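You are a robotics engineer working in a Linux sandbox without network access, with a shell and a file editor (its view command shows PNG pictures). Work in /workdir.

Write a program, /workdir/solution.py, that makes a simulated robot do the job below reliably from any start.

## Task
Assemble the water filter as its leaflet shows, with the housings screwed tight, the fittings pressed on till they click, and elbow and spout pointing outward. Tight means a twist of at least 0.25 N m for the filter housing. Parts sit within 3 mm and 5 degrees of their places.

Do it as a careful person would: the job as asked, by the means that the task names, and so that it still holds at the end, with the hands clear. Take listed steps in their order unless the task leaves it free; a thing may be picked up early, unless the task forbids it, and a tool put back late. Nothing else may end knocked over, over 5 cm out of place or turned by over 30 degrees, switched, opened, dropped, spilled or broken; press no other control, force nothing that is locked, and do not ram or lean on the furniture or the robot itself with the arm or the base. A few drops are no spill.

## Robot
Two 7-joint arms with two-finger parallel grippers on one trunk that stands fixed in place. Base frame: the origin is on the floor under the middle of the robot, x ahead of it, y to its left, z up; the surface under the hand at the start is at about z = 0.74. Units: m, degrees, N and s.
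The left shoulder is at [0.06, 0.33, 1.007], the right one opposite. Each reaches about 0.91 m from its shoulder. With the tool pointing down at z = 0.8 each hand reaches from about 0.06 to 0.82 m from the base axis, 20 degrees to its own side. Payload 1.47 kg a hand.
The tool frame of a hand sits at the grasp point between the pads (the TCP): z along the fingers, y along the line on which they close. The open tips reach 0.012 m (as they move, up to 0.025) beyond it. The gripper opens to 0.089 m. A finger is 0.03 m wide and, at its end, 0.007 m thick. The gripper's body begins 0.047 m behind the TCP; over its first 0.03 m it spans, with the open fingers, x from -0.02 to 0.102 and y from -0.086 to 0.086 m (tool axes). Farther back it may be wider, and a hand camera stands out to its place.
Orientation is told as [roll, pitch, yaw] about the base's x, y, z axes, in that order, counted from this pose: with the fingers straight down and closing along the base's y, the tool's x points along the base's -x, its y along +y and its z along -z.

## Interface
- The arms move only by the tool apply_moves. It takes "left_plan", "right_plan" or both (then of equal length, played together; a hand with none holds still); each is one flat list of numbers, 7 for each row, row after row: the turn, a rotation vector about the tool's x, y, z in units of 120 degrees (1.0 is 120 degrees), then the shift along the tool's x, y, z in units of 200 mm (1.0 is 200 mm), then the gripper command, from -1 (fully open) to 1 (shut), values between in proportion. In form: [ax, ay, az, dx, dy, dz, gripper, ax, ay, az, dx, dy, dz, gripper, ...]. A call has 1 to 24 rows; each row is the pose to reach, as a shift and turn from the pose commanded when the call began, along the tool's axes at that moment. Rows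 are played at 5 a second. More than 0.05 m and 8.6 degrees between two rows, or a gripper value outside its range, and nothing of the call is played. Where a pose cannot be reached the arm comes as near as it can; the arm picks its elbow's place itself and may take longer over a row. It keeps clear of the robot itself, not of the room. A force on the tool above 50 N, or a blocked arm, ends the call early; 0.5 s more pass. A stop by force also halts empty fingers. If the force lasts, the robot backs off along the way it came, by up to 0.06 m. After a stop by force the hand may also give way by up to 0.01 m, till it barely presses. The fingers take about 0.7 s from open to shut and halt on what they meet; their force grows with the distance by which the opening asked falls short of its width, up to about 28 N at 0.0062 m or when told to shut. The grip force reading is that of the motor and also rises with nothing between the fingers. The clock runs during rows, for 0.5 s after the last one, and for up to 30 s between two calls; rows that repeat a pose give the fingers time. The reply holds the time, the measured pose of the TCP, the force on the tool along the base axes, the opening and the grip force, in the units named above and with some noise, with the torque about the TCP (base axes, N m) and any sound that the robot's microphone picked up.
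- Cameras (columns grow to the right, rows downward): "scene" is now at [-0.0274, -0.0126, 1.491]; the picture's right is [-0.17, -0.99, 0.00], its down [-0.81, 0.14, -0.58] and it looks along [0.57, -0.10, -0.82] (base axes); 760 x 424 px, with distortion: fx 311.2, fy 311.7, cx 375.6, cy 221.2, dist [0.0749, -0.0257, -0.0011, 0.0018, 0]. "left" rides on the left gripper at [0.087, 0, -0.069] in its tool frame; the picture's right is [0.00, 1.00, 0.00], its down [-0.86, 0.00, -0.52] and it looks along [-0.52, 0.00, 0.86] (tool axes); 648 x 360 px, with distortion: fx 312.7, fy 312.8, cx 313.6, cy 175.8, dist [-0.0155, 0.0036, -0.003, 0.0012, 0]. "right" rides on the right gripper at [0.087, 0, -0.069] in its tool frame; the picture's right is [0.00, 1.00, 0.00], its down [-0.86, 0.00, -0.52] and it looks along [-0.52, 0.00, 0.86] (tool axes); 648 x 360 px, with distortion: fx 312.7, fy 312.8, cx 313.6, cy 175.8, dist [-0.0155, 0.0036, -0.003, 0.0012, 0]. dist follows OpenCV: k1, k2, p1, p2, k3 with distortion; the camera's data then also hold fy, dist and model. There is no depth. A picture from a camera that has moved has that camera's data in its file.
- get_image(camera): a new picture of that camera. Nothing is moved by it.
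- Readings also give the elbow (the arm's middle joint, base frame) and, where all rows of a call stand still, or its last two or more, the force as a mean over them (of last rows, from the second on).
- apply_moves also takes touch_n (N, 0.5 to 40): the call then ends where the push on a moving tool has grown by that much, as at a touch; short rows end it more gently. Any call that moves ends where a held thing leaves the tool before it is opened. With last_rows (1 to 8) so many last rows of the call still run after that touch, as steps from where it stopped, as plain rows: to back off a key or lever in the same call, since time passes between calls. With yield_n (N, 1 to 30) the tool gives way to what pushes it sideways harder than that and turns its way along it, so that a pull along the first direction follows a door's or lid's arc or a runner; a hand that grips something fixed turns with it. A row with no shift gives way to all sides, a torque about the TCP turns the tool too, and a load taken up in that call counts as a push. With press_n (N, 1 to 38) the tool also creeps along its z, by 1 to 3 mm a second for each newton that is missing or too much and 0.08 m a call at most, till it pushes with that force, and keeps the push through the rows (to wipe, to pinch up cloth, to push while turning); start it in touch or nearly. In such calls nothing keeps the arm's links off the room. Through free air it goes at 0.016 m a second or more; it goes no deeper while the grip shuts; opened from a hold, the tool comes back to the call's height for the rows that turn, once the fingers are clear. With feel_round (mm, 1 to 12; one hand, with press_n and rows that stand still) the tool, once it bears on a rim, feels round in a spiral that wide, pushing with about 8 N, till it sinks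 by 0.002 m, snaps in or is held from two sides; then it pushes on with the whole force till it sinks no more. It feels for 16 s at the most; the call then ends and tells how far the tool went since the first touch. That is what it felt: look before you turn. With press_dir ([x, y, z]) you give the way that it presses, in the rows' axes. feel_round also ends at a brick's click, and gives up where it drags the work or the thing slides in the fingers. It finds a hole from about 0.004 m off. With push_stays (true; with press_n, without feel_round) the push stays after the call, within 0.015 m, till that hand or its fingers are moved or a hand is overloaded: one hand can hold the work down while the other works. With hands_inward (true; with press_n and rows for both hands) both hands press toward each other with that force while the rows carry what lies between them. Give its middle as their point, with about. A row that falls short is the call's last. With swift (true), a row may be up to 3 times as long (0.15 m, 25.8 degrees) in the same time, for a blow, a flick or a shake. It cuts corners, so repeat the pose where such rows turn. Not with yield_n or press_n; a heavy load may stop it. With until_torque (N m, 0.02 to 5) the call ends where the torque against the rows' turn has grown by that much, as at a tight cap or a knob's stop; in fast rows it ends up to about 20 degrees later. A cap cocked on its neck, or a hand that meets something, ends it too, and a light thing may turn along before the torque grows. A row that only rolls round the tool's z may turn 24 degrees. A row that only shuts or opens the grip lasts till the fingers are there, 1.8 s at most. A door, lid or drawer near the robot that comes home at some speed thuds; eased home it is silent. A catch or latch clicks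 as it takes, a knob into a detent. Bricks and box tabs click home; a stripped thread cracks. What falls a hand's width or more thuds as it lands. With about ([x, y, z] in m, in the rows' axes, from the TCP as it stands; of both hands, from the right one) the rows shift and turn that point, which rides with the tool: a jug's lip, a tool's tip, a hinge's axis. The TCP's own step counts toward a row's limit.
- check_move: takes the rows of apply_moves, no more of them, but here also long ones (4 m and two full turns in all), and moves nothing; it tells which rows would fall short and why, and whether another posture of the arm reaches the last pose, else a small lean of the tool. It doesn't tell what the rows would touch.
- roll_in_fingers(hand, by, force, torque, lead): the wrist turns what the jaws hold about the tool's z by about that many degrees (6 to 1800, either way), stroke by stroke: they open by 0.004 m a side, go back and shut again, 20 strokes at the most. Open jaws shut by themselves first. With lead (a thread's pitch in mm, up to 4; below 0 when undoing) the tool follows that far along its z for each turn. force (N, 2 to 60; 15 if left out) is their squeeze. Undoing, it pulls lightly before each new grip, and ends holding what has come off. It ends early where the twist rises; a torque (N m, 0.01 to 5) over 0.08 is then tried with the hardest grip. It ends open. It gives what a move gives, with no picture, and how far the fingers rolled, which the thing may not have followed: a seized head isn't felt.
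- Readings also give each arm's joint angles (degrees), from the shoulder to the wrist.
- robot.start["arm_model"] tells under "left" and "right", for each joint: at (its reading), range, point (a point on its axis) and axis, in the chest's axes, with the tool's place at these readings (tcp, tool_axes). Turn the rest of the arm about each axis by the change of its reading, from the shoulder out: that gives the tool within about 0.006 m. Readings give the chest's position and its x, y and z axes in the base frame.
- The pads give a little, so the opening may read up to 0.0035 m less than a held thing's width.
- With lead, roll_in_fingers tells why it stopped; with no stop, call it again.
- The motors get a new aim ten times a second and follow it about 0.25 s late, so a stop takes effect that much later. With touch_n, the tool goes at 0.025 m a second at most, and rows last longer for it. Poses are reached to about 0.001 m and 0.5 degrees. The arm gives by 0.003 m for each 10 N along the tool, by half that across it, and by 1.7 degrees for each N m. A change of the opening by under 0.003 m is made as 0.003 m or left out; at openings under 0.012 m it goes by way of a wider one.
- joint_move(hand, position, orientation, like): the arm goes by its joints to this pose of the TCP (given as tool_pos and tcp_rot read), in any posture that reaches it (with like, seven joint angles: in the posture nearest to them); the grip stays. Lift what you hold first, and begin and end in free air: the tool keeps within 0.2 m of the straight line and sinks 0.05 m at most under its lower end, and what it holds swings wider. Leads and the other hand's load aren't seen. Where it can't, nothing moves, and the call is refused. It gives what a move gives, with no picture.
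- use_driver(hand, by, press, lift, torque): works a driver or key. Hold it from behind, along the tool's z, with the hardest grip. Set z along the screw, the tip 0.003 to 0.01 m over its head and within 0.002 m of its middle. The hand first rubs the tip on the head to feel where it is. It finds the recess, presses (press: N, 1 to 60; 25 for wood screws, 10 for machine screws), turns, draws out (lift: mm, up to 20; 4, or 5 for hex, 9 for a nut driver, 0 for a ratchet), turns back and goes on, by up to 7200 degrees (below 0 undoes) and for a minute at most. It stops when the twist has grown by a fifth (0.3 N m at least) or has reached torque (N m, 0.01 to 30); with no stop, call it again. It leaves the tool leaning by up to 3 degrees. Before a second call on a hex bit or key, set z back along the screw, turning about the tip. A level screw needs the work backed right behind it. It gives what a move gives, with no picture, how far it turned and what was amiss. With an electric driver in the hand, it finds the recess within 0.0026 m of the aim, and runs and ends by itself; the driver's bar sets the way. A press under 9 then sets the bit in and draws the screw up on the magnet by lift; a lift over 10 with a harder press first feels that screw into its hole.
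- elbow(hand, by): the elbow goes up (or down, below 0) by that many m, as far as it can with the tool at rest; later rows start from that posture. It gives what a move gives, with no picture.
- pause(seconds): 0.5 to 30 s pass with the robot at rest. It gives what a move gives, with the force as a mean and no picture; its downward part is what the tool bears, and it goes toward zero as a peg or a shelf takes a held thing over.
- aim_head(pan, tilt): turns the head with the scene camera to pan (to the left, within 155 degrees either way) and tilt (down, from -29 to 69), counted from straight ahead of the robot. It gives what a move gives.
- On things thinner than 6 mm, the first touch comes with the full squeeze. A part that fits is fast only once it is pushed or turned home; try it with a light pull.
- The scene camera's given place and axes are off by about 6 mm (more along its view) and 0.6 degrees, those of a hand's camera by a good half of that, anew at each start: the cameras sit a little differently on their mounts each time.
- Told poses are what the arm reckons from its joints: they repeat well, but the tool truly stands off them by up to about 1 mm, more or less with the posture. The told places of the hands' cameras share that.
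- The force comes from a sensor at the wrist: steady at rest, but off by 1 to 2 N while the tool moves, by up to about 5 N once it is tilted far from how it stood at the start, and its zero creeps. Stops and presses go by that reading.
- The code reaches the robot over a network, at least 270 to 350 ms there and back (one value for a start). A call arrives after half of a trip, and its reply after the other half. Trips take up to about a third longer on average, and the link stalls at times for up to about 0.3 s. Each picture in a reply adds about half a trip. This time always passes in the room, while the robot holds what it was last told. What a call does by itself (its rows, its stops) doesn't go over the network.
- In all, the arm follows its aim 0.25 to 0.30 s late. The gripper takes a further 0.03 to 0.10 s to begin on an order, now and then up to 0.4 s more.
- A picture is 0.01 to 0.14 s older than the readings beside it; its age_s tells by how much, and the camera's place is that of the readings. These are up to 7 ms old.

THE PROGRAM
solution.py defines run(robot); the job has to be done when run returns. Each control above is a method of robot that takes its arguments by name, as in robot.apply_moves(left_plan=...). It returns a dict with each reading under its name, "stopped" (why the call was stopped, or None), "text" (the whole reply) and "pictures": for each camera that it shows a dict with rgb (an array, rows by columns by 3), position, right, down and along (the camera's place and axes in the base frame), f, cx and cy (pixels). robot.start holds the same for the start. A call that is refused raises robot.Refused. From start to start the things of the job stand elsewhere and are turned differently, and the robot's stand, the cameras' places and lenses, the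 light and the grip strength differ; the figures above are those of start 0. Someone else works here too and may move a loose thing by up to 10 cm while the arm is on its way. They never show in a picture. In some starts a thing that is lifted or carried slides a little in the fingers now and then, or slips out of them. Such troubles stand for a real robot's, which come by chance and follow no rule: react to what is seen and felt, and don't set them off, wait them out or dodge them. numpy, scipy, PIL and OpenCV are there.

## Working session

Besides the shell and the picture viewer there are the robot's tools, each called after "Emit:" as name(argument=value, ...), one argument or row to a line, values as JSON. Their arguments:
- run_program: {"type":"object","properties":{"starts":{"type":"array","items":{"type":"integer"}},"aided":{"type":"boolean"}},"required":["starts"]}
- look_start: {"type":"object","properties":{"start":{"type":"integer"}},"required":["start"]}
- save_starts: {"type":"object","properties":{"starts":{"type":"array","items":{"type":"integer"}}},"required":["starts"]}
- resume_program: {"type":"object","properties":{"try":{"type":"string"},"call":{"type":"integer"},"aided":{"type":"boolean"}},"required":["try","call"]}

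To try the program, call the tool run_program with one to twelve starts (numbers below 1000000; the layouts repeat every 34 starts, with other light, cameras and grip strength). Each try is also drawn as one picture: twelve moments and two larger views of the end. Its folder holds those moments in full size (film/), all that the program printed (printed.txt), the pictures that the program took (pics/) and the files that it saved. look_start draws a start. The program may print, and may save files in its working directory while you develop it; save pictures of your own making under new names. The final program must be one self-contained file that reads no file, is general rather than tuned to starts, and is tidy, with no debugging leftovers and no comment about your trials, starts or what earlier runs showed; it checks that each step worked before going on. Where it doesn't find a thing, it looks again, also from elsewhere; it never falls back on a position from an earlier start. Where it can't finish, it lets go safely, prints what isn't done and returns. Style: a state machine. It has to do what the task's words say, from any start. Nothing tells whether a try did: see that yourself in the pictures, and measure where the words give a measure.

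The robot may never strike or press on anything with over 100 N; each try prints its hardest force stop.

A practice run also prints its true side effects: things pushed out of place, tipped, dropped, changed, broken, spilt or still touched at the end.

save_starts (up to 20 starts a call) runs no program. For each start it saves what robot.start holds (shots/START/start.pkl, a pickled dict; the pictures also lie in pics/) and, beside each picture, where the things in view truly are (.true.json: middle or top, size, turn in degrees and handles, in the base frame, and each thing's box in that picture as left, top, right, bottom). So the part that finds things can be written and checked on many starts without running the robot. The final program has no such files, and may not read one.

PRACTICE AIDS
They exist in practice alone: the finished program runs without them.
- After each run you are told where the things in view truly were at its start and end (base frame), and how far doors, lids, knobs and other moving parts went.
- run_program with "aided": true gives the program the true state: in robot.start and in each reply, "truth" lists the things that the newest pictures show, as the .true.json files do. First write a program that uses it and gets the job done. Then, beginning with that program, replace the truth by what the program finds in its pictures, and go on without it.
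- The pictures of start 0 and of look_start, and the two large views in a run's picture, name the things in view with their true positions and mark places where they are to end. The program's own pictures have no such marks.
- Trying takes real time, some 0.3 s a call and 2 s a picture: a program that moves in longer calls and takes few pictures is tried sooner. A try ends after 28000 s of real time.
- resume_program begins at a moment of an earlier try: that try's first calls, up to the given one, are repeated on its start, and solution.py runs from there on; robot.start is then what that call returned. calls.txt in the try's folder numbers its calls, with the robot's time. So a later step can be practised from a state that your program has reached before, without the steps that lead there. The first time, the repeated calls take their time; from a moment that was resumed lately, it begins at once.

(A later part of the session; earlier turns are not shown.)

```bash
cd /workdir; cat src/65_planner* src/68_tasks*
```

```text
# --------------------------------------------------------------------------------------------
# Planning for one arm
# --------------------------------------------------------------------------------------------

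LIFT, LET_GO, NARROW, MOST_LEAN = 45.0, 9.0, 16.0, 80.0
TRUNK = Body("trunk", np.eye(4), [slab(240, 480, 0, 1080, "black"), slab(200, 200, 1080, 1600, "black")])
MARGINS = {"base": 0.7, "ring board": 0.3, "spout board": 0.3, "leaflet": 10, "spout": 4, "trunk": 10}

Goals = namedtuple("Goals", "poses costs height by_sight")  # poses for a part; from how high and how it is lowered
Move = namedtuple("Move", "cost tool joints")
Plan = namedtuple("Plan", "cost grasp pick place")
Strokes = namedtuple("Strokes", "cost tool joints angle")
NO_MOVE = Move(np.inf, None, None)


def backed(tools, distance):
    return tools @ shift(z=-distance)


def lean_cost(tools):
    return (angle_between(tools[..., :3, 2], -Z) / 40) ** 2


def slant_of(grasp):
    """Grasps of one slant differ only in where along the part and how deep they take hold."""
    return grasp.width, *np.round(grasp.tool[:3, :3], 1).flat


def blindness(kind, grasp, upside_down):
    """The cost of a grasp with which the hand's camera has not the place under the held part in
    its picture, or does not see the foot of a tall part from the side."""
    body, camera = Body(kind, np.eye(4)), grasp.tool @ CAMERA_IN_TOOL
    if upside_down:
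        camera = turned_about(camera, turn(X, 180), body.middle)
    _, down, along = point_of(inverse(camera), -25 * Z)
    eye, foot = camera[:3, 3], body.skin[body.skin[:, 2] < 25]
    hidden = body.half[2] > 30 and (angle_between(eye, Z) < 17 or np.mean(body.hides(eye, foot)) > 0.85)
    return 5 * hidden + 3 * (abs(down) > 0.52 * along)


class Planner:
    """Rates and chooses moves of one arm while the other one is parked."""

    def __init__(self, scene, arm):
        self.chain, self.joints, self.table = arm.chain, arm.joints, scene.table
        self.bodies, self.mounted = [TRUNK, *scene.obstacles()], scene.mounted
        self.other = arm.other.chain.bulk(arm.other.parked)[0]

    def gaps(self, spheres, far=20.0, ignore=()):
        """For each row of balls, its gap to each obstacle beyond that obstacle's margin."""
        gaps = [(spheres[..., 2] - spheres[..., 3]).min(1) - TABLE - 0.3,
                (spheres[..., 1] - spheres[..., 3]).min(1) - self.table[0, 1]]
        if len(spheres) == 0:
            return np.zeros((0, 2))
        low, high = (spheres[..., :3] - spheres[..., 3:]).min((0, 1)), (spheres[..., :3] + spheres[..., 3:]).max((0, 1))
        for body in self.bodies:
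            margin, extent = MARGINS.get(body.kind, 2.0), np.abs(body.pose[:3, :3]) @ body.half
            if body not in ignore and (np.abs(body.centre - (low + high) / 2) < (high - low) / 2 + extent + far + margin).all():
                gaps.append(body.ball_gaps(spheres, far + margin).min(1) - margin)
        return np.minimum(np.transpose(gaps), far)

    def link_gaps(self, joints, far=20.0, ignore=()):
        """The least gap of the arm's links and hand from the room and from the other arm."""
        own = self.chain.bulk(joints)
        apart = (norm(own[:, :, None, :3] - self.other[:, :3]) - own[:, :, None, 3] - self.other[:, 3]).min((1, 2))
        return np.minimum(self.gaps(own[:, 4:-3], far + 10, ignore).min(1), apart) - 10

    def rate(self, stations, ignore=()):
        """The cost of each of many moves, and the joint angles at which it begins.  A move is a
        list of stations, each with stacks of tool poses and of openings; the first two and the
        last are its farthest.  The costs tell of strained joints and of narrow gaps, and are
        infinite where a move cannot be made."""
        first, cost = self.chain.solve(stations[0][0])
        postures, crowding = [first], np.zeros(len(cost))
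        for tools, _ in stations[1:]:
            live, joints = np.flatnonzero(np.isfinite(cost)), postures[-1].copy()
            if len(live):
                joints[live], miss = self.chain.descend(tools[live], joints[live], 5)
                cost[live] = np.maximum(cost[live], self.chain.strain(joints[live], miss))
                postures.append(joints)
        for tools, openings in stations[::-1]:
            live = np.flatnonzero(np.isfinite(cost + crowding))
            if len(live):
                hands = np.array([hand_balls(opening) for opening in np.broadcast_to(openings, len(cost))[live]])
                gaps = self.gaps(placed_balls(tools[live], hands), 12, ignore)
                crowding[live] = np.maximum(crowding[live], np.where(gaps.min(1) > 0, np.sum((1 - gaps / 12) ** 4, 1) * 2, np.inf))
        live = np.flatnonzero(np.isfinite(cost + crowding))
        if len(live):
            gaps = np.min([np.minimum(self.link_gaps(joints[live]), 20) for joints in postures[:2] + postures[2:][-1:]], 0)
            cost[live] += np.where(gaps > 0, 3 * (1 - gaps / 20) ** 2, np.inf)
        return cost + crowding, first

    def travel_cost(self, joints, start):
        return np.abs(joints - start).max(-1) / 400

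    def lift_for(self, body):
        """How far a part has to rise to be clear of the seated parts that stand in it."""
        inside = [other for other in self.mounted if body.gap(other.centre[None])[0] < 0]
        return max([LIFT, *(other.centre[2] + other.half[2] + 12 - body.bottom for other in inside)])

    def rate_picks(self, body, tools, widths, openings, lift=LIFT):
        cost, joints = self.rate([(backed(tools, HOVER), openings), (raised(tools, lift), widths), (raised(tools, lift / 2), widths),
                                  (backed(tools, 35), openings), (backed(tools, 15), openings), (tools, widths), (tools, openings)], [body])
        return cost + self.travel_cost(joints, self.joints), joints

    def rate_rests(self, body, poses, slants):
        """How hard it would be to take a part from each of some resting poses.  Grasps of the given
        slants are tried first, at their costs, then those that come most nearly from its top."""
        def liking(grasp):
            return grasp.cost + slants.get(slant_of(grasp), 12 + 3 * lean_cost(grasp.tool))

        cost, grasps = np.full(len(poses), np.inf), sorted(grasps_of(body.kind), key=liking)
        for facing in np.unique(np.round(poses[:, 2, :3], 1), axis=0):
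            alike, usable = np.flatnonzero(norm(poses[:, 2, :3] - facing) < 0.1), {}
            for grasp in grasps:
                tool = poses[alike[0]] @ grasp.tool
                if tool[2, 2] < -0.45 and abs(tool[2, 1]) < 0.1 and slant_of(grasp) not in usable:
                    hand = placed_balls(tool, hand_balls(grasp.width))
                    if (hand[:, 2] - hand[:, 3]).min() > moved(poses[alike[0]], body.skin)[:, 2].min() + 0.5:
                        usable[slant_of(grasp)] = grasp
                if len(usable) == 4:
                    break
            for grasp in usable.values():
                tools = poses[alike] @ grasp.tool
                effort = self.rate_picks(body, tools, grasp.width, grasp.opening)[0] + lean_cost(tools)
                cost[alike] = np.minimum(cost[alike], effort + liking(grasp))
        return cost

    def best_place(self, body, grasp, goals, start):
        """The best way to lower a held part to one of some goals, let go and draw back."""
        tools = goals.poses @ grasp.tool
        upright = angle_between(tools[:, :3, 2], -Z) < MOST_LEAN
        if not upright.any():
            return NO_MOVE
        tools, extra = tools[upright], np.broadcast_to(goals.costs, len(upright))[upright]
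        if goals.by_sight:
            extra = extra + blindness(body.kind, grasp, goals.poses[upright][0, 2, 2] < 0)
        lowering = [(raised(tools, goals.height * share), grasp.width) for share in (1, 0.66, 0.33, 0)]
        leaving = [(backed(tools, distance), grasp.width + LET_GO) for distance in (HOVER, 30, 12, 0)]
        cost, joints = self.rate([station for pair in zip(lowering, leaving) for station in pair], [body])
        cost = cost + extra + lean_cost(tools) + self.travel_cost(joints, start)
        return Move(cost.min(), tools[cost.argmin()], joints[cost.argmin()])

    def rate_slants(self, body, goals):
        """The slants of grasp with which a part can be set at one of some goals, and their costs."""
        costs, tries = {}, Counter()
        for grasp in sorted(grasps_of(body.kind), key=lambda grasp: grasp.cost):
            slant = slant_of(grasp)
            if slant not in costs and tries[slant] < 3:
                tries[slant] += 1
                cost = self.best_place(body, grasp, goals, self.joints).cost
                costs.update({slant: cost} if np.isfinite(cost) else {})
        return costs

    def best_plan(self, body, goals, barred, limit):
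        """The best grasp with which a part can be picked up and set at one of some goals, if it
        costs less than a limit.  Tool poses like the barred ones cost more."""
        grasps, best = grasps_of(body.kind), Plan(limit, None, None, None)
        pose, spins = body.pose, np.eye(4)[None]
        if body.kind not in SIDED:
            spins = turn(Z, azimuth_of(pose[2]) + np.arange(0, 360, 15))
        local = np.array([grasp.tool for grasp in grasps])
        tools = (pose @ spins)[None] @ local[:, None]
        leans = np.degrees(np.arccos(np.clip(-(local[:, :3, 2] @ goals.poses[:, 2, :3].T).min(1, initial=1), -1, 1)))
        hope = np.array([grasp.cost for grasp in grasps])[:, None] + lean_cost(tools) + (tools[..., 2, 1] / 0.3) ** 2
        bound = hope + np.where(leans < MOST_LEAN, (leans / 40) ** 2, np.inf)[:, None]
        bound[(tools[..., 2, 2] > -0.4) | (np.abs(tools[..., 2, 1]) > 0.75)] = np.inf
        for tool in barred:
            bound += 3 * ((norm(tools[..., :3, 3] - tool[:3, 3]) < 12) & (np.sum(tools[..., :3, :3] * tool[:3, :3], (-1, -2)) > 2.8))
        places, tries = {}, Counter()
        slants = [slant_of(grasp) for grasp in grasps]
        while bound.min() + 0.7 < best.cost:
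            batch = np.argsort(bound, None)[:min(200, np.isfinite(bound).sum())]
            numbers, sides = np.unravel_index(batch, bound.shape)
            widths, openings = np.array([grasps[number][1:3] for number in numbers]).T
            costs, joints = self.rate_picks(body, tools[numbers, sides], widths, openings, self.lift_for(body))
            hopes, bound[numbers, sides] = costs + bound[numbers, sides], np.inf
            for i in np.argsort(hopes):
                number, pick = numbers[i], Move(costs[i], tools[numbers[i], sides[i]], joints[i])
                key = grasps[number].tool.tobytes()
                if hopes[i] + 0.2 < best.cost and key not in places and tries[slants[number]] < 8:
                    places[key] = self.best_place(body, grasps[number], goals, pick.joints)
                    tries[slants[number]] += 1
                total = hopes[i] - (leans[number] / 40) ** 2 + places.get(key, NO_MOVE).cost
                if total < best.cost:
                    best = Plan(total, grasps[number], pick, places[key])
            bound[[tries[slant] == 8 for slant in slants]] = np.inf
        return best if best.grasp else None

    def best_strokes(self, housing):
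        """The grasp on a housing's band that allows the longest, easiest turns."""
        best, headings = Strokes(np.inf, None, None, 0), -np.arange(0, 540, 7.5)
        for lean in (0, 12, -12, 24, -24, 36, -36):
            if abs(lean) / 8 + 1 > best.cost:
                break
            tools = housing.pose @ shift(z=105.5) @ turn(Z, headings) @ turn(Y, lean) @ TOOL_DOWN @ shift(z=14 - tip_depth(56))
            cost, joints = self.rate([(tools, 68), (raised(tools, -THREAD_DEPTH), 68), (raised(tools, -THREAD_DEPTH), 56)], [housing])
            entry, _ = self.rate([(backed(tools, distance), 68) for distance in (40, 20, 0)], [housing])
            smooth = (np.abs(np.diff(joints, axis=0)).max(1) < 20) & (np.abs(joints[1:, 6]) < 140) & (np.abs(joints[:-1, 6]) < 140)
            for first, steps in itertools.product(range(48), (4, 6, 8, 12, 16, 20, 24)):
                total = abs(lean) / 8 + 24 / steps + cost[first:first + steps + 1].max() + 0.2 * entry[first]
                if smooth[first:first + steps].all() and total < best.cost:
                    best = Strokes(total, tools[first], joints[first], 7.5 * steps)
        return best

    def best_view(self, target, distance, earlier):
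        """The best place from which to look at a point, away from the eyes of earlier views."""
        poses = grid(np.arange(0, 360, 15), (12, 24, 36, 48))
        tools = looking_at(target, distance, *poses.T)
        cost, joints = self.rate([(tools, FULL_OPENING), (raised(tools, -30), FULL_OPENING)])
        eyes = point_of(tools, CAMERA_IN_TOOL[:3, 3])
        for body in self.bodies:
            cost = cost + 2 * body.hides(target + 12 * Z, eyes) * (body.gap((target + 12 * Z)[None]) > 0)
        for eye in earlier:
            cost = cost + 6 * np.maximum(0, 1 - angle_between(eyes - target, eye - target) / 45)
        cost = cost + 3 * self.travel_cost(joints, self.joints) + lean_cost(tools)
        return Move(cost.min(), tools[cost.argmin()], joints[cost.argmin()])

    def clearance(self, joints, spheres, far, loaded):
        """The room around the arm and around some balls in its tool frame, for a stack of postures.
        A load is kept over the table.  The robot itself keeps the links off its trunk."""
        tools = self.chain.forward(joints)[0]
        gaps = np.minimum(self.gaps(placed_balls(tools, spheres), far).min(1), self.link_gaps(joints, far, [TRUNK]))
        return np.minimum(gaps, tools[:, 0, 3] - self.table[0, 0] - far) if loaded else gaps

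    def way_stations(self, goal):
        """Postures by which a way may go: above and behind the straight line, and around its ends."""
        shares, inward, up = grid((0, 0.5, 1), (0, 70, 170), (25, 60, 110, 180, 270)).T[..., None]
        seeds = self.joints + shares * (goal - self.joints)
        steps = unit((self.chain.shoulder - self.chain.forward(seeds)[0][:, :3, 3]) * (1, 1, 0)) * inward + Z * up
        seeds = np.vstack([seeds, np.repeat([self.joints, goal], 8, 0)])
        tools = frame(origin=np.vstack([steps, np.tile(45 * circle(8) + 15 * Z, (2, 1))])) @ self.chain.forward(seeds)[0]
        joints, miss = self.chain.descend(tools, seeds)
        return joints[(miss < 1) & ((joints > self.chain.limits[:, 0] + 3) & (joints < self.chain.limits[:, 1] - 3)).all(1)]

    def route(self, goal, spheres, room, loaded):
        """Postures through which the arm can go to a goal in straight lines of its joints, with
        this much room except near the ends."""
        def has_room(joints, places):
            away = norm(places[:, None] - ends)
            leaving = end_gaps - 1.5 + 0.2 * np.maximum(away - 25, 0) - np.clip(away / 10, 0, 0.3 * np.maximum(end_gaps, 0))
            return self.clearance(joints, spheres, room, loaded) > np.minimum(leaving.min(1), room - 0.1)

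        def passable(a, b):
            joints = np.linspace(nodes[a], nodes[b], 4 + int(np.abs(nodes[a] - nodes[b]).max() / 4))
            way = self.chain.forward(joints)[0][:, :3, 3]
            aside = norm(way - np.linspace(way[0], way[-1], len(way)))
            return aside.max() < 160 and way[:, 2].min() > min(way[[0, -1], 2]) - 35 and has_room(joints, way).all()

        nodes = np.vstack([self.joints, goal, self.way_stations(goal)])
        places = self.chain.forward(nodes)[0][:, :3, 3]
        ends, end_gaps = places[:2], self.clearance(nodes[:2], spheres, room, loaded)
        lengths = 150 + norm(places[:, None] - places) + np.abs(nodes[:, None] - nodes).max(2)
        queue, left = [(0.0, 0.0, [0])], {0, 1, *np.flatnonzero(has_room(nodes, places))}
        while queue:
            _, so_far, path = heapq.heappop(queue)
            if path[-1] in left and (len(path) == 1 or passable(*path[-2:])):
                if path[-1] == 1:
                    return nodes[path[1:]]
                left.remove(path[-1])
                for node in left:
                    length = so_far + lengths[path[-1], node]
                    heapq.heappush(queue, (length + lengths[node, 1] * (node != 1), length, path + [node]))
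        return None

    def stretches(self, goal, spheres, loaded):
        """The roomiest route to a goal, or None, as the last posture of each of its stretches and
        whether that stretch is narrow."""
        routes = (self.route(goal, spheres, room, loaded) for room in (35, 20, 8, 1))
        route, found = next((route for route in routes if route is not None), None), []
        if route is None:
            return None
        for start, end in itertools.pairwise([self.joints, *route]):
            way = np.linspace(start, end, 4 + int(np.abs(end - start).max() / 2))
            narrow = self.clearance(way, spheres, NARROW, False) < NARROW - 0.1
            narrow = ndimage.binary_closing(np.pad(narrow[:-1] | narrow[1:], 3), iterations=3)[3:-3]
            found += [(way[i + 1], narrow[i]) for i in range(len(narrow)) if i + 1 == len(narrow) or narrow[i] != narrow[i + 1]]
        return found


# --------------------------------------------------------------------------------------------
# Choosing which arm moves which part, and where to
# --------------------------------------------------------------------------------------------

@dataclass
class Task:
    """A part to be moved: to the seat of a step or, with no step, to a free spot."""
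    arm: "Arm"
    body: Body
    step: Step
    plan: Plan

    def __post_init__(self):
        self.slack = self.step.slack if self.step else rest_slack(self.body.kind)
        self.stops = self.step.stops if self.step else (LIFT + self.slack,)
        self.goal = raised(self.plan.place.tool, -self.slack) @ inverse(self.plan.grasp.tool)


def span(arm, *points):
    """How far out an arm has to reach for the farthest of some points."""
    return np.max([norm((point - arm.chain.shoulder)[..., :2]) for point in points], 0)


class Foreman:
    """Finds the next task for a step.  `barred` holds tool poses at which a grasp went wrong."""

    def __init__(self, scene, arms):
        self.scene, self.arms, self.barred = scene, arms, []
        self.detours, self.tampings = Counter(), Counter()

    def seat(self, step):
        return self.scene.base.pose @ step.seat

    def nearest_arm(self, point):
        return min(self.arms, key=lambda arm: span(arm, point))

    def seat_goals(self, step):
        return Goals(raised(self.seat(step), step.slack) @ seat_spins(step.kind), 0.0, step.stops[0] - step.slack, True)

    def spot_goals(self, body, stance, arm, step):
        """Poses of a part in a stance at free spots where an arm can set it down, and from which it
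        can best be taken again, on to the seat of a step if there is one."""
        placer = self.nearest_arm(self.seat(step)[:3, 3]) if step else arm
        poses, room = self.scene.free_places(body, stance)
        cost = np.where(room > 25, (np.maximum(80 - room, 0) / 25) ** 2, np.inf)
        cost += (np.maximum(self.scene.table[0, 0] + 110 - poses[..., 0, 3], 0) / 40) ** 2
        cost[(norm(poses[..., :2, 3] - body.centre[:2]) < 100) & (step is None)] = np.inf
        for one in (arm, placer):
            cost += (np.maximum(np.abs(span(one, poses[..., :3, 3]) - 490) - 90, 0) / 60) ** 2
        goals = []
        for column, costs in zip(poses.swapaxes(0, 1), cost.T):
            for _ in range(5):
                if np.isfinite(costs.min()):
                    goals.append(column[costs.argmin()])
                    costs[norm(column[:, :3, 3] - goals[-1][:3, 3]) < 80] = np.inf
        goals, planner = np.reshape(goals, (-1, 4, 4)), Planner(self.scene, placer)
        ease = np.minimum(planner.rate_rests(body, goals, planner.rate_slants(body, self.seat_goals(step)) if step else {}), 30)
        return Goals(raised(goals, rest_slack(body.kind)), np.sqrt(1 + ease - ease.min(initial=30)) - 1, LIFT, False)

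    def is_covered(self, body):
        """Whether lifting a part would push another one."""
        points = moved(raised(body.pose, np.array([6, 15, 30])), body.skin)
        return any(other.gap(points).min() < -2.5 for other in self.scene.loose() if other is not body)

    def blockers(self, step):
        """The loose parts that lie in the way into the seat of a step."""
        points = moved(raised(self.seat(step), np.arange(0, step.stops[0], 7)), SKINS[step.kind])
        return [other for other in self.scene.loose() if other.gap(points).min() < 0.5]

    def direct(self, step, bodies, limit=np.inf):
        """The easiest way to take one of some parts straight to the seat of a step."""
        seat, best = self.seat(step)[:3, 3], None
        for body, arm in sorted(itertools.product(bodies, self.arms), key=lambda pair: span(pair[1], pair[0].centre, seat)):
            if span(arm, body.centre, seat) > 900 or best and limit < 4:
                break
            plan = Planner(self.scene, arm).best_plan(body, self.seat_goals(step), self.barred, limit)
            if plan:
                best, limit = Task(arm, body, step, plan), plan.cost - 0.3
        return best

    def set_aside(self, body, step):
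        """Ways to set a part down at a free spot, one for each stance."""
        for stance in stances(body):
            for arm in sorted(self.arms, key=lambda arm: span(arm, body.centre)):
                plan = span(arm, body.centre) < 950 and Planner(self.scene, arm).best_plan(
                    body, self.spot_goals(body, stance, arm, step), self.barred, np.inf)
                if plan:
                    yield Task(arm, body, None, plan)
                    break

    def detour(self, step, bodies, limit):
        """A way to set a part down so that it is then easier to take to its seat.  With no limit
        to the cost, a way that only brings it into a handier pose will do."""
        handier = None
        for body in bodies:
            for task in self.set_aside(body, step):
                before, body.pose = body.pose, task.goal
                onward = self.direct(step, [body], limit - 3 - task.plan.cost / 4)
                body.pose = before
                if onward:
                    return task
                if limit == np.inf and self.detours[body] < 2 and not handier:
                    handier = task
        return handier

    def clearing(self, bodies):
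        """A way to move the first of some parts that can be moved out of the way."""
        for body in bodies:
            if self.detours[body] < 3 and not self.is_covered(body):
                for task in self.set_aside(body, None):
                    return task
        return None

    def making_room(self, step):
        """A way to move aside a loose part that lies near the seat of a step or near a part for it."""
        def distance(other):
            places = [body.centre for body in self.scene.loose() if body.kind == step.kind and body is not other]
            return other.gap(np.array([self.seat(step)[:3, 3], *places])).min()

        near = [other for other in self.scene.loose() if other.kind != "spout" and distance(other) < 130]
        return self.counted(step, self.clearing(sorted(near, key=distance))) if self.detours[step] < 8 else None

    def counted(self, step, detour):
        if detour:
            self.detours.update([step, detour.body])
        return detour

    def task_for(self, step):
        """The task that takes a part to the seat of a step, or else one that helps toward it."""
        blockers = self.blockers(step)
        bodies = [body for body in blockers or self.scene.loose() if body.kind == step.kind]
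        if len(blockers) > min(1, len(bodies)):
            return self.counted(step, self.clearing(blockers))
        free = sorted((body for body in bodies if not self.is_covered(body)), key=lambda body: self.scene.base.gap(body.centre))
        strays = [body for body in free if self.scene.base.gap(body.centre) < body.reach]
        task = strays and self.direct(step, strays) or self.direct(step, free)
        if task and (task.plan.cost < 8 or self.detours[step]) or self.detours[step] > 7:
            return task
        return self.counted(step, self.detour(step, free, task.plan.cost if task else np.inf)) or task

    def task_with(self, arm, step, grasp, tries):
        """What to do with the held part after some tries: take it to the seat of a step, or set it
        down in a stance or, at last, just as it hangs."""
        def choices():
            seat = [(step, self.seat_goals(step))] if step and not self.blockers(step) else []
            yield from seat if tries < 2 else []
            for stance in stances(body):
                yield None, self.spot_goals(body, stance, arm, step)
            yield from seat if tries < 5 else []
            yield None, self.spot_goals(body, lowered(body, turn(Z, np.arange(0, 360, 30)) @ arm.pose @ inverse(grasp.tool)), arm, None)

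        body, planner = self.scene.held, Planner(self.scene, arm)
        for chosen, goals in choices():
            place = planner.best_place(body, grasp, goals, arm.joints)
            if np.isfinite(place.cost):
                return Task(arm, body, chosen, Plan(place.cost, grasp, None, place))
        return None

    def tamping(self, step):
        """A way to push down a ring that is caught on its collar, with a finger on either side."""
        seat, best = self.seat(step)[:3, 3], None
        for ring in self.blockers(step) if step.kind == "ring" and self.tampings[step] < 6 else []:
            if ring.kind == "ring" and norm((ring.centre - seat)[:2]) < 8:
                downhill = 30 * ring.pose[:3, 2] + ring.centre - seat
                for arm, lean, aside in itertools.product(self.arms, (0, 12, -12, 24, -24), (0, 20, -20, 40, -40)):
                    tool = turn(Y, lean) @ TOOL_DOWN @ shift(x=13 * np.sign(lean), z=-tip_depth(TAMP_OPENING))
                    grasp = Grasp(tool, TAMP_OPENING, TAMP_OPENING, 0)
                    poses = frame(origin=seat + 6.5 * Z) @ turn(Z, azimuth_of(downhill) + aside + np.array([90, 270]))
                    place = Planner(self.scene, arm).best_place(ring, grasp, Goals(poses, 0.0, LIFT, False), arm.joints)
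                    cost = place.cost + abs(aside) / 20 + abs(lean) / 12
                    if cost < (best.plan.cost if best else np.inf):
                        best = Task(arm, ring, step, Plan(cost, grasp, None, place))
        self.tampings[step] += best is not None
        return best
```

```bash
cd /workdir; cat src/50_sight*; cat dev/lg.py; cat dev/t3.sh
```

```text
# --------------------------------------------------------------------------------------------
# Finding things: a search over coloured regions, then a fit to the edges
# --------------------------------------------------------------------------------------------

PAINTS = ["elsewhere", "wood", "teal", "paper", "chrome", "glass", "white", "black", "grey", "orange", "red", "green", "blue"]
REST_TILTS = {"ring": (0,), "plug": (0, 42, 126, 180), "gauge": (0, 66, 90, 180), "knob": (0, 90, 180), "spout": (90,)}
SIDED = ("elbow", "spout", *FURNISHINGS)
FACING = ("leaflet", "ring board", "spout board")
CARTRIDGES = ("sediment", "carbon", "resin")
TWO_ENDED = ("ring", *CARTRIDGES)
TWO_FACED = {"base": 2, "knob": 0, "plug": 0, "housing": 0}  # easily mistaken for themselves, turned about this axis


def nudged(poses, steps, pivots):
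    """Poses shifted and turned about pivots by steps of (x, y, z, rotation vector)."""
    return frame(origin=pivots + steps[..., :3]) @ spin(steps[..., 3:]) @ frame(origin=-pivots) @ poses


def find_table(views):
    """The near right and far left corners of the wooden top."""
    xs, ys = np.arange(100, 1400, 5), np.arange(-1100, 1000, 5)
    floor, votes = grid(xs, ys, [TABLE]), 0
    for view in views:
        pixels = view.project(floor)
        wood = np.maximum(view.likeness["wood"], view.likeness["teal"] - 0.05) > np.maximum(view.likeliest - 0.1, 1)
        seen = view.shows(pixels) & ~view.fingers.hides(view.eye, floor) & (norm(floor - view.eye) < 1000)
        votes = votes + seen * np.where(view.look_up(wood, pixels), 1, -0.7)
    wood = ndimage.binary_opening(votes.reshape(len(xs), len(ys)) > 0.9, iterations=2)
    corners = []
    for places, counts, size in zip((xs, ys), (wood.sum(1), wood.sum(0)), TABLE_SIZE):
        edge = np.convolve(np.minimum(counts, 30) - 8, np.ones(size // 5), "valid")
        corners.append(places[np.argmax(edge)] + np.array([0.0, size]))
    return np.transpose(corners)


def drawing(view, body, grow=0):
    """A body as the view would show it, in numbers of PAINTS."""
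    def layer(solid):
        return max(solid.half) < 100, -norm(point_of(body.pose, solid.pose[:3, 3]) - view.eye)

    drawn = np.zeros(view.rgb.shape[:2], np.uint8)
    for solid in sorted(body.solids, key=layer):
        view.paint(drawn, moved(body.pose, hull(solid)), PAINTS.index(solid.colour), grow * (solid.colour != "teal"))
        if body.kind == "ring":
            view.paint(drawn, moved(body.pose @ solid.pose, circle(24) * (solid.bore - 1.5 * grow)), 0)
    return drawn


class Evidence:
    """How strongly the pixels of a view speak for each colour, beyond what known things explain."""

    def __init__(self, view, table, bodies):
        self.view, self.maps = view, {}
        self.expected = np.zeros(view.rgb.shape[:2], np.uint8)
        view.paint(self.expected, grid(np.linspace(*table[:, 0], 30), np.linspace(*table[:, 1], 30), [TABLE]), 1)
        for body in sorted(bodies, key=lambda body: (body.kind not in FURNISHINGS, -norm(body.centre - view.eye))):
            drawn = drawing(view, body, 2)
            np.copyto(self.expected, drawn, where=drawn > 0)
        self.cover = self.expected > PAINTS.index("teal")
        self.blind = drawing(view, view.fingers, 3) > 0

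    def likeness(self, colour):
        known = self.view.likeness
        if colour == "glass":
            return np.max([known["glass on teal"], known["glass on wood"], known["blue"]], 0).astype(np.float32)
        return known["white" if colour == "paper" else colour].astype(np.float32)

    def background(self):
        """The log-likelihood of each pixel if it shows what is expected there."""
        if "background" not in self.maps:
            anything = self.view.likeliest
            loose = {"elsewhere": 0.3, "paper": 1.5, "chrome": 0, "glass": 0}
            layers = [anything - loose[name] if name in loose else self.likeness(name) for name in PAINTS]
            for name in ("paper", "white"):
                layers[PAINTS.index(name)] = np.maximum(self.likeness("white"), anything - 1.5)
            self.maps["background"] = np.take_along_axis(np.array(layers), self.expected[None], 0)[0]
        return self.maps["background"]

    def of(self, colour):
        """A map from -1 (this colour is not here) to 1 (it is here, and nothing known explains it)."""
        if colour not in self.maps:
            if colour == "chrome":
                odds = np.where((self.expected == 0) | self.cover, 0, np.clip(3 - self.background(), -0.4, 2))
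            else:
                odds = self.likeness(colour) - np.maximum(self.background(), self.view.likeliest - 2.5)
            odds = np.clip(odds / 2.5, np.where(self.cover, -0.2, -0.5 if colour == "paper" else -1), 1)
            odds = cv2.GaussianBlur(np.where(self.blind, 0, odds).astype(np.float32), (0, 0), 0.8)
            odds[[0, -1]], odds[:, [0, -1]] = 0, 0
            self.maps[colour] = odds
        return self.maps[colour]


def probes(body, count):
    """Points spread over the outside of a body, by colour."""
    spread = {}
    for solid in (solid for solid in body.solids if solid.half[0] * max(solid.half) > 25):
        points = skin(solid, body.reach / 14)
        spread.setdefault(solid.colour, []).append(points[body.gap(moved(body.pose, points)) > -0.05])
    spread = {colour: np.vstack(points) for colour, points in spread.items()}
    total = sum(np.sqrt(len(points)) for points in spread.values())
    return {colour: points[np.random.default_rng(0).permutation(len(points))[:int(count * np.sqrt(len(points)) / total)]]
            for colour, points in spread.items()}


def region_score(points, poses, evidence):
    """For each pose, the mean evidence under the probe points, summed over the views."""
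    score = np.zeros(len(poses))
    for colour, local in points.items():
        placed = moved(poses, local).astype(np.float32)
        for item in evidence:
            score += item.view.look_up(item.of(colour), item.view.project(placed)).sum(1)
    return score / sum(map(len, points.values()))


def coloured_places(body, evidence, table, count):
    """Clouds of points in space at which the views agree on a body's main colour, best first."""
    step, colour = 5.0, body.solids[0].colour
    corner = np.r_[table[0] - 30, TABLE + 3]
    size = np.int32(np.r_[np.minimum(table[1], (1050, 800)) + 30 - corner[:2], 165] / step)
    votes, seen = np.zeros((2, *size[::-1]), np.float32)
    for item in evidence:
        lens = item.view.camera.matrix @ inverse(item.view.pose)[:3]
        weight = np.float32(~item.blind * np.where(item.cover, 0.35, 1))
        layers = np.dstack([item.of(colour) * weight, weight])
        for level in range(size[2]):
            plane = lens @ np.transpose([(step, 0, 0, 0), (0, step, 0, 0), (*(corner + level * step * Z), 1)])
            warped = cv2.warpPerspective(layers, plane, size[:2], flags=cv2.INTER_LINEAR | cv2.WARP_INVERSE_MAP)
            warped[np.add.outer(plane[2, 1] * np.arange(size[1]), plane[2, 0] * np.arange(size[0])) + plane[2, 2] < 30] = 0
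            votes[level] += warped[..., 0]
            seen[level] += warped[..., 1]
    agreement = (votes / (seen + 1.5)).T
    blur = np.sort(body.solids[0].half)[1] / 2.5 / step
    density, places = ndimage.gaussian_filter(np.maximum(agreement, 0) ** 2, blur, mode="constant"), []
    cells = np.argwhere(agreement > 0.1)
    while len(places) < count and len(cells):
        distance = norm(cells - cells[np.argmax(density[tuple(cells.T)])]) * step
        cloud = cells[distance < 0.8 * body.reach]
        cloud = cloud[agreement[tuple(cloud.T)] > 0.6 * agreement[tuple(cloud.T)].max()]
        places.append(corner + step * cloud)
        cells = cells[distance > max(body.reach * 0.9, 30)]
    return places


def guesses(body, spots, rng, count, known):
    """Random poses of a body that put its first solid on one of the spots.  If the body is only
    free to lie flat, they are poses in which it can rest on the ground there."""
    rotation = turn(Z, rng.uniform(-1, 1, count) * (35 if body.kind in FACING else 180))
    if body.kind in FURNISHINGS:
        return frame(rotation[:, :3, :3], rng.choice(spots, count))
    askew = rng.random((2, count)) < 0.5 * body.freedom[2]
    lean = np.where(askew[0], np.degrees(np.arccos(rng.uniform(-1, 1, count))), rng.choice(REST_TILTS.get(body.kind, (0, 90, 90)), count))
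    roll = np.where(askew[1], rng.uniform(0, 360, count), rng.choice((-90, 90), count))
    rotation = (rotation @ turn(Y, lean) @ turn(Z, roll))[:, :3, :3]
    anchors = rng.choice(skin(body.solids[0], body.reach / 10), count)
    poses = frame(rotation, rng.choice(spots, count) - np.einsum("nij,nj->ni", rotation, anchors))
    if body.freedom[2]:
        return poses
    lowest = moved(poses, np.vstack([hull(solid) for solid in body.solids]))[..., 2].min(1)
    return raised(poses, ground_under(point_of(poses, body.middle), known) - lowest)


def distinct(body, poses, scores, count, apart):
    """The best of some poses that differ from each other in place or bearing."""
    marks = moved(poses, body.middle + body.reach * np.array([Z, -Z, X if body.kind in SIDED else 0 * X]))
    chosen, left = [], np.argsort(-scores)
    while len(left) and len(chosen) < count:
        chosen.append(left[0])
        left = left[norm(marks[left] - marks[left[0]]).max(1) > apart]
    return poses[chosen], scores[chosen]


def climb(body, poses, evidence, rng, points=90, start=0.25, end=0.012, tries=24):
    """Lets each pose wander toward better agreement with the coloured regions."""
    points = probes(body, points)
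    scale = body.freedom * np.repeat([body.reach, 57], 3)
    for size in np.geomspace(start, end, 14):
        steps = rng.normal(size=(len(poses), tries, 6)) * scale * size * (rng.random((len(poses), tries, 6)) < 0.6)
        steps[:, 0] = 0
        trials = nudged(poses[:, None], steps, point_of(poses, body.middle)[:, None])
        lowest = moved(trials, np.vstack(list(points.values())))[..., 2].min(-1) - TABLE
        scores = region_score(points, trials.reshape(-1, 4, 4), evidence).reshape(lowest.shape)
        scores -= 0.1 * np.maximum(-1 - lowest, 0) + 0.005 * np.maximum(lowest - 16, 0)
        if body.kind in FACING:
            scores -= np.abs(heading(trials)) > 35
        poses, scores = trials[np.arange(len(poses)), scores.argmax(1)], scores.max(1)
    return poses, scores


def outline_in_view(body, view, others):
    """The points of a body's outline that a view shows, their pixels and directions in the picture,
    and the zoom: close up, where a pixel is finer than the shapes are known, several count as one."""
    eye, grain = point_of(inverse(body.pose), view.eye), norm(body.centre - view.eye) / view.camera.matrix[0, 0]
    zoom = max(1, 0.65 / grain)
    pieces = [outline(solid, eye, 4 * grain * zoom) for solid in body.solids]
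    local, ways = (np.vstack(part) for part in zip(*pieces))
    points = moved(body.pose, local)
    pixels = view.project(points)
    along = view.project(moved(body.pose, local + ways)) - pixels
    keep = view.shows(pixels, 4) & (norm(along) > 0.1) & (points[:, 2] > TABLE - 1)
    sight = unit(body.centre - view.eye)
    nearby = [other for other in others if norm(np.cross(sight, other.centre - view.eye)) < other.reach + 1.3 * body.reach]
    for other in (body, view.fingers, *nearby):
        keep[keep] = ~other.hides(view.eye, points[keep])
    return local[keep], pixels[keep], unit(along[keep]), zoom


def edge_profiles(body, view, others, span):
    """The visible outline points of a body, their pixels and normals in the picture, and the
    strength of the edges found along these normals, in steps of half a pixel."""
    local, pixels, along, zoom = outline_in_view(body, view, others)
    if len(local) == 0:
        return None
    normals = along[:, ::-1] * (1, -1)
    line = pixels[:, None] + normals[:, None] * zoom * np.arange(-span - 1, span + 1.1, 0.5)[:, None]
    tones = sum(cv2.remap(view.smooth, (line + aside * along[:, None]).astype(np.float32), None, cv2.INTER_LINEAR,
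                          borderMode=cv2.BORDER_REPLICATE) for aside in (-1.2, 0, 1.2)) / 3
    return local, pixels, normals / zoom, norm(tones[:, 3:-1] - tones[:, 1:-3])


def nearest_edges(strength, expected):
    """The offset of the edge next to the expected one in each profile, and the trust it deserves."""
    rows, offsets = np.arange(len(strength)), (np.arange(strength.shape[1]) - strength.shape[1] // 2) / 2
    peaks = (strength[:, 1:-1] >= strength[:, :-2]) & (strength[:, 1:-1] > strength[:, 2:])
    column = np.argmax(peaks * strength[:, 1:-1] * np.exp(-((offsets[1:-1] - expected[:, None]) / 1.6) ** 2), 1) + 1
    before, top, after = (strength[rows, column + i] for i in (-1, 0, 1))
    between = np.clip(0.25 * (after - before) / np.maximum(2 * top - before - after, 1e-6), -0.5, 0.5)
    return offsets[column] + between, peaks[rows, column - 1] * top ** 2 / (top ** 2 + 0.35 ** 2)


def fit_edges(body, views, others, spread, spans, pivot=None, weight=150):
    """Moves a body, by about `spread` along and about the axes of a pivot frame, until its outline
    lies on the edges in the views.  Returns the share of the outline that found an edge."""
    pivot = frame(origin=body.centre) if pivot is None else pivot
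    start, axes, rng = body.pose, pivot[:3, :3], np.random.default_rng(0)
    values, support = np.zeros(6), 0.0

    def pose_at(values):
        return nudged(start, ((values * spread).reshape(values.shape[:-1] + (2, 3)) @ axes.T).reshape(values.shape), pivot[:3, 3])

    for span in spans:
        strengths, slopes = [], []
        for view in views:
            found = edge_profiles(body, view, others, span)
            if found:
                local, pixels, normals, strength = found
                shifted = view.project(moved(pose_at(values + 0.01 * np.eye(6)), local))
                slopes.append(np.sum((shifted - pixels) * normals, -1).T / 0.01)
                strengths.append(strength)
        if sum(map(len, strengths)) < 12:
            return 0.0
        strength, slope, step = np.vstack(strengths), np.vstack(slopes), np.zeros(6)
        if span > 3:
            some = rng.permutation(len(slope))[:700]
            merit = np.pad(strength / (strength + 0.5), ((0, 0), (1, 1)), constant_values=0.2)
            for size in np.geomspace(1, 0.04, 10):
                trials = step + size * rng.normal(size=(300, 6)) * (np.arange(300) > 0)[:, None]
                columns = np.clip(np.rint(2 * (trials @ slope[some].T + span)) + 1, 0, merit.shape[1] - 1).astype(int)
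                step = trials[np.argmax(merit[some, columns].mean(1) - 0.002 * np.sum((values + trials) ** 2, 1))]
        target, trust = nearest_edges(strength, slope @ step)
        step += robust_step(slope, target - slope @ step, trust * min(1, weight / len(slope)), values + step)
        values = values + step
        body.pose, support = pose_at(values), np.mean(trust * (np.abs(slope @ step - target) < 0.9))
    return support


def colour_match(body, evidence):
    """How well the colours inside a body's outline suit it: the mean evidence, and its sum over
    the views with the area counted in squares of the body's reach."""
    total, area = 0.0, 1e-3
    for item in evidence:
        drawn = drawing(item.view, body)
        scale = (item.view.camera.matrix[0, 0] * body.reach / norm(body.centre - item.view.eye)) ** 2
        for colour in {solid.colour for solid in body.solids}:
            total += item.of(colour)[drawn == PAINTS.index(colour)].sum() / scale
        area += np.count_nonzero(drawn[~item.blind]) / scale
    return total / area, total


def ground_under(points, bodies):
    """The height of the table, the boards or the base under each point."""
    sky = points.mean(0) + 1e6 * Z
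    tops = [sky[2] - ray_entry(solid, body.pose, sky, unit(points - sky))
            for body in bodies if body.kind in FURNISHINGS[1:] for solid in body.solids]
    return np.max([np.full(len(points), TABLE), *tops], 0)


def stood_up(body, end, others):
    """The body exactly on end, with its axis up or down, or None if nothing is there to carry it."""
    pose = turned_about(body.pose, swing(body.pose[:3, 2], end * Z), point_of(body.pose, body.solids[0].pose[:3, 3]))
    points = moved(pose, body.skin)
    rises = np.round(ground_under(points, others) - points[:, 2], 1)
    rises, votes = np.unique(rises[(np.abs(rises) < 8) & body.faces(-end)], return_counts=True)
    return body.at(raised(pose, rises[np.argmax(votes)]), FLAT) if len(rises) else None


Sighting = namedtuple("Sighting", "merit match support body")


def sighting(body, evidence, others, spans=(5, 3, 2)):
    """Fits a body to the edges and tells how well it then agrees with the views."""
    spread = (6, 6, 6, 2, 2, 2) if body.kind in FURNISHINGS else np.repeat([3, np.clip(200 / body.reach, 4, 10)], 3)
    support = fit_edges(body, [item.view for item in evidence], others, body.freedom * spread, spans)
    match, total = colour_match(body, evidence)
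    sunk = max(0, TABLE - 1.5 - body.bottom) if body.kind not in FURNISHINGS else 0
    merit = (total / max(len(evidence), 1) + 0.3) * support ** 1.5 * (1 if body.freedom[2] else 1.15) / (1 + 0.15 * sunk)
    return Sighting(merit, match, support, body)


def best_sighting(shape, poses, evidence, others):
    """The best fit that starts from one of these poses, from the same turned over, or on end."""
    def best(bodies, count=1, spans=(5, 3, 2)):
        return sorted((sighting(body, evidence, others, spans) for body in bodies if body), key=lambda one: -one.merit)[:count]

    kind = shape.kind
    found = best([shape.at(pose) for pose in poses], 3, (10, 5, 3) if kind in FURNISHINGS else (5, 3))
    first = found[0].body
    again = [one.body for one in found]
    if kind in TWO_FACED:
        again.append(shape.at(turned_about(first.pose, turn(first.pose[:3, TWO_FACED[kind]], 180), first.centre)))
    if kind not in FURNISHINGS:
        again += [stood_up(first, end, others) for end in (1, -1) if end > 0 or kind not in TWO_ENDED]
    return best(again)[0]


def clearness(view, body, others):
    """How well a view shows the place of a body: 1 for a free view from 400 mm."""
    marks = body.centre + 0.5 * body.reach * np.array([X, -X, Y, -Y, Z])
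    framed = view.shows(view.project(marks)) & ~view.fingers.hides(view.eye, marks)
    hidden = np.any([other.hides(view.eye, marks) for other in others] or [False], 0)
    return np.mean(framed * np.where(hidden, 0.3, 1)) * (400 / max(norm(body.centre - view.eye), 330)) ** 2


def coverage(body, views, others):
    return sum(clearness(view, body, others) for view in views)


def best_views(evidence, body, others, count=5):
    worth = np.array([clearness(item.view, body, others) for item in evidence])
    return [evidence[number] for number in np.argsort(-worth)[:count] if worth[number] > 0.1]


def search_furnishing(body, evidence, table, known):
    """The likeliest sighting of one of the large things."""
    rng = np.random.default_rng(0)
    poses = guesses(body, grid(np.arange(table[0, 0], 1050, 10), np.arange(*table[:, 1], 10), [TABLE]), rng, 5000, known)
    poses, _ = distinct(body, poses, region_score(probes(body, 40), poses, evidence), 40, 0.5 * body.reach)
    poses, _ = distinct(body, *climb(body, poses, evidence, rng), 6, 0.5 * body.reach)
    return best_sighting(body, climb(body, poses, evidence, rng, 900, 0.08, 0.005, 12)[0], evidence, known)


def search_place(kind, spots, evidence, known, former):
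    """The likeliest sighting of a part at a cloud of points that have its colour.  In doubt, a
    part that was there before has stayed in its former pose."""
    rng, body = np.random.default_rng(0), Body(kind, np.eye(4))
    body.pose = frame(origin=spots.mean(0) - body.middle)
    evidence = best_views(evidence, body, known)
    if not evidence:
        return Sighting(0, 0, 0, body)
    starts = []
    for shape, count in ((body.at(body.pose, FLAT), 5), (body, 7)):
        poses = guesses(shape, spots, rng, 1800, known)
        poses, _ = distinct(shape, poses, region_score(probes(shape, 40), poses, evidence), 4 * count, 0.4 * body.reach)
        starts += list(distinct(shape, *climb(shape, poses, evidence, rng), count, 0.3 * body.reach)[0])
    found = best_sighting(body, starts, evidence, known)
    if former is not None and norm(point_of(former, body.middle) - found.body.centre) < 15:
        stayed = sighting(body.at(former), evidence, known)
        return stayed if stayed.merit > 0.75 * found.merit else found
    return found


def search_holder(board, evidence, known):
    """The likeliest sighting of the spout standing in its holder."""
    body = Body("spout", board.pose @ SPOUT_HOLDER)
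    evidence = best_views(evidence, body, [], 6)
    poses = body.pose @ turn(Z, np.arange(0, 360, 3))
    poses, _ = distinct(body, poses, region_score(probes(body, 300), poses, evidence), 5, 15)
    return max((sighting(Body("spout", pose, freedom=np.array([0.5, 0.5, 0.05, 0.3, 0.3, 1])), evidence, known)
                for pose in poses), key=lambda one: one.merit)
# helpers to look into a run's dev.pkl
exec(open('/workdir/dev/load.py').read())
_w=open('/workdir/dev/wrap.py').read()
exec(_w[:_w.index('def _patch')])
class FakeRobot:
    class Refused(Exception): pass
    def __init__(s,start): s.start=start
def rundir(r): return sorted(glob.glob('/workdir/runs/*%s*'%r))[-1]
def getrun(r): return pickle.load(open(rundir(r)+'/dev.pkl','rb'))
def callmap(D):
    out=[];c=0
    for i,(n,kw,q) in enumerate(D['log']):
        if isinstance(q,dict) and n!='start': c+=1
        out.append(c)
    return out
def show(D,a,b,side=None):
    last="right"
    cm=callmap(D)
    for i,(n,kw,q) in enumerate(D['log']):
        if a<=cm[i]<=b:
            if not isinstance(q,dict): print(cm[i],n,'REFUSED',q); continue
            s=side or kw.get('hand') or kw.get('camera') or ('left' if 'left_plan' in kw else 'right' if 'right_plan' in kw else last); last=s
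            if n=='get_image': print(cm[i],'image log',i); continue
            rows=np.reshape(kw[s+'_plan'],(-1,7)) if s+'_plan' in kw else None
            print(cm[i],n[:5],'%.0fs'%q['time_s'],s[0],'' if rows is None else '%dr d%s g%.2f'%(len(rows),rows[-1,3:6]*200,rows[-1,6]),{k:v for k,v in kw.items() if k in('touch_n','press_n','until_torque')} or '',np.array(q[s+'_tool_pos'])*1000,np.array(q[s+'_tcp_rot']),'F',np.array(q[s+'_contact_force']),'w%.1f gf%.0f'%(1000*q[s+'_grip_width'],q[s+'_grasp_force']),(q.get('stopped') or '')[-30:])
def pic(D,i):
    p=list(D['log'][i][2]['pictures'].values())[0]; return cv2.imdecode(p['rgb'],1)
def picat(D,c):
    cm=callmap(D); return [i for i in range(len(cm)) if cm[i]>=c and D['log'][i][0]=='get_image'][0]
def job_at(D,k,views=False):
    return unsnap(D['snaps'][k][3],FakeRobot(D['log'][0][2]),D['log'] if views else None)
def view_at(D,job,i):
    side,p=list(D['log'][i][2]['pictures'].items())[0]; p=dict(p,rgb=cv2.imdecode(p['rgb'],1)); arm=[a for a in job.arms if a.side==side][0]
    q=D['log'][i-1][2]; v=View(arm.camera,p,1000*q[side+'_grip_width']); v.weigh_colours(); return v
#!/bin/bash
cd /workdir; export OMP_NUM_THREADS=1 OPENBLAS_NUM_THREADS=1
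python dev/t3.py 0 "$@" > /tmp/t3a.txt 2>&1 & python dev/t3.py 1 "$@" > /tmp/t3b.txt 2>&1; wait
cat /tmp/t3a.txt /tmp/t3b.txt > /tmp/t3.txt
```

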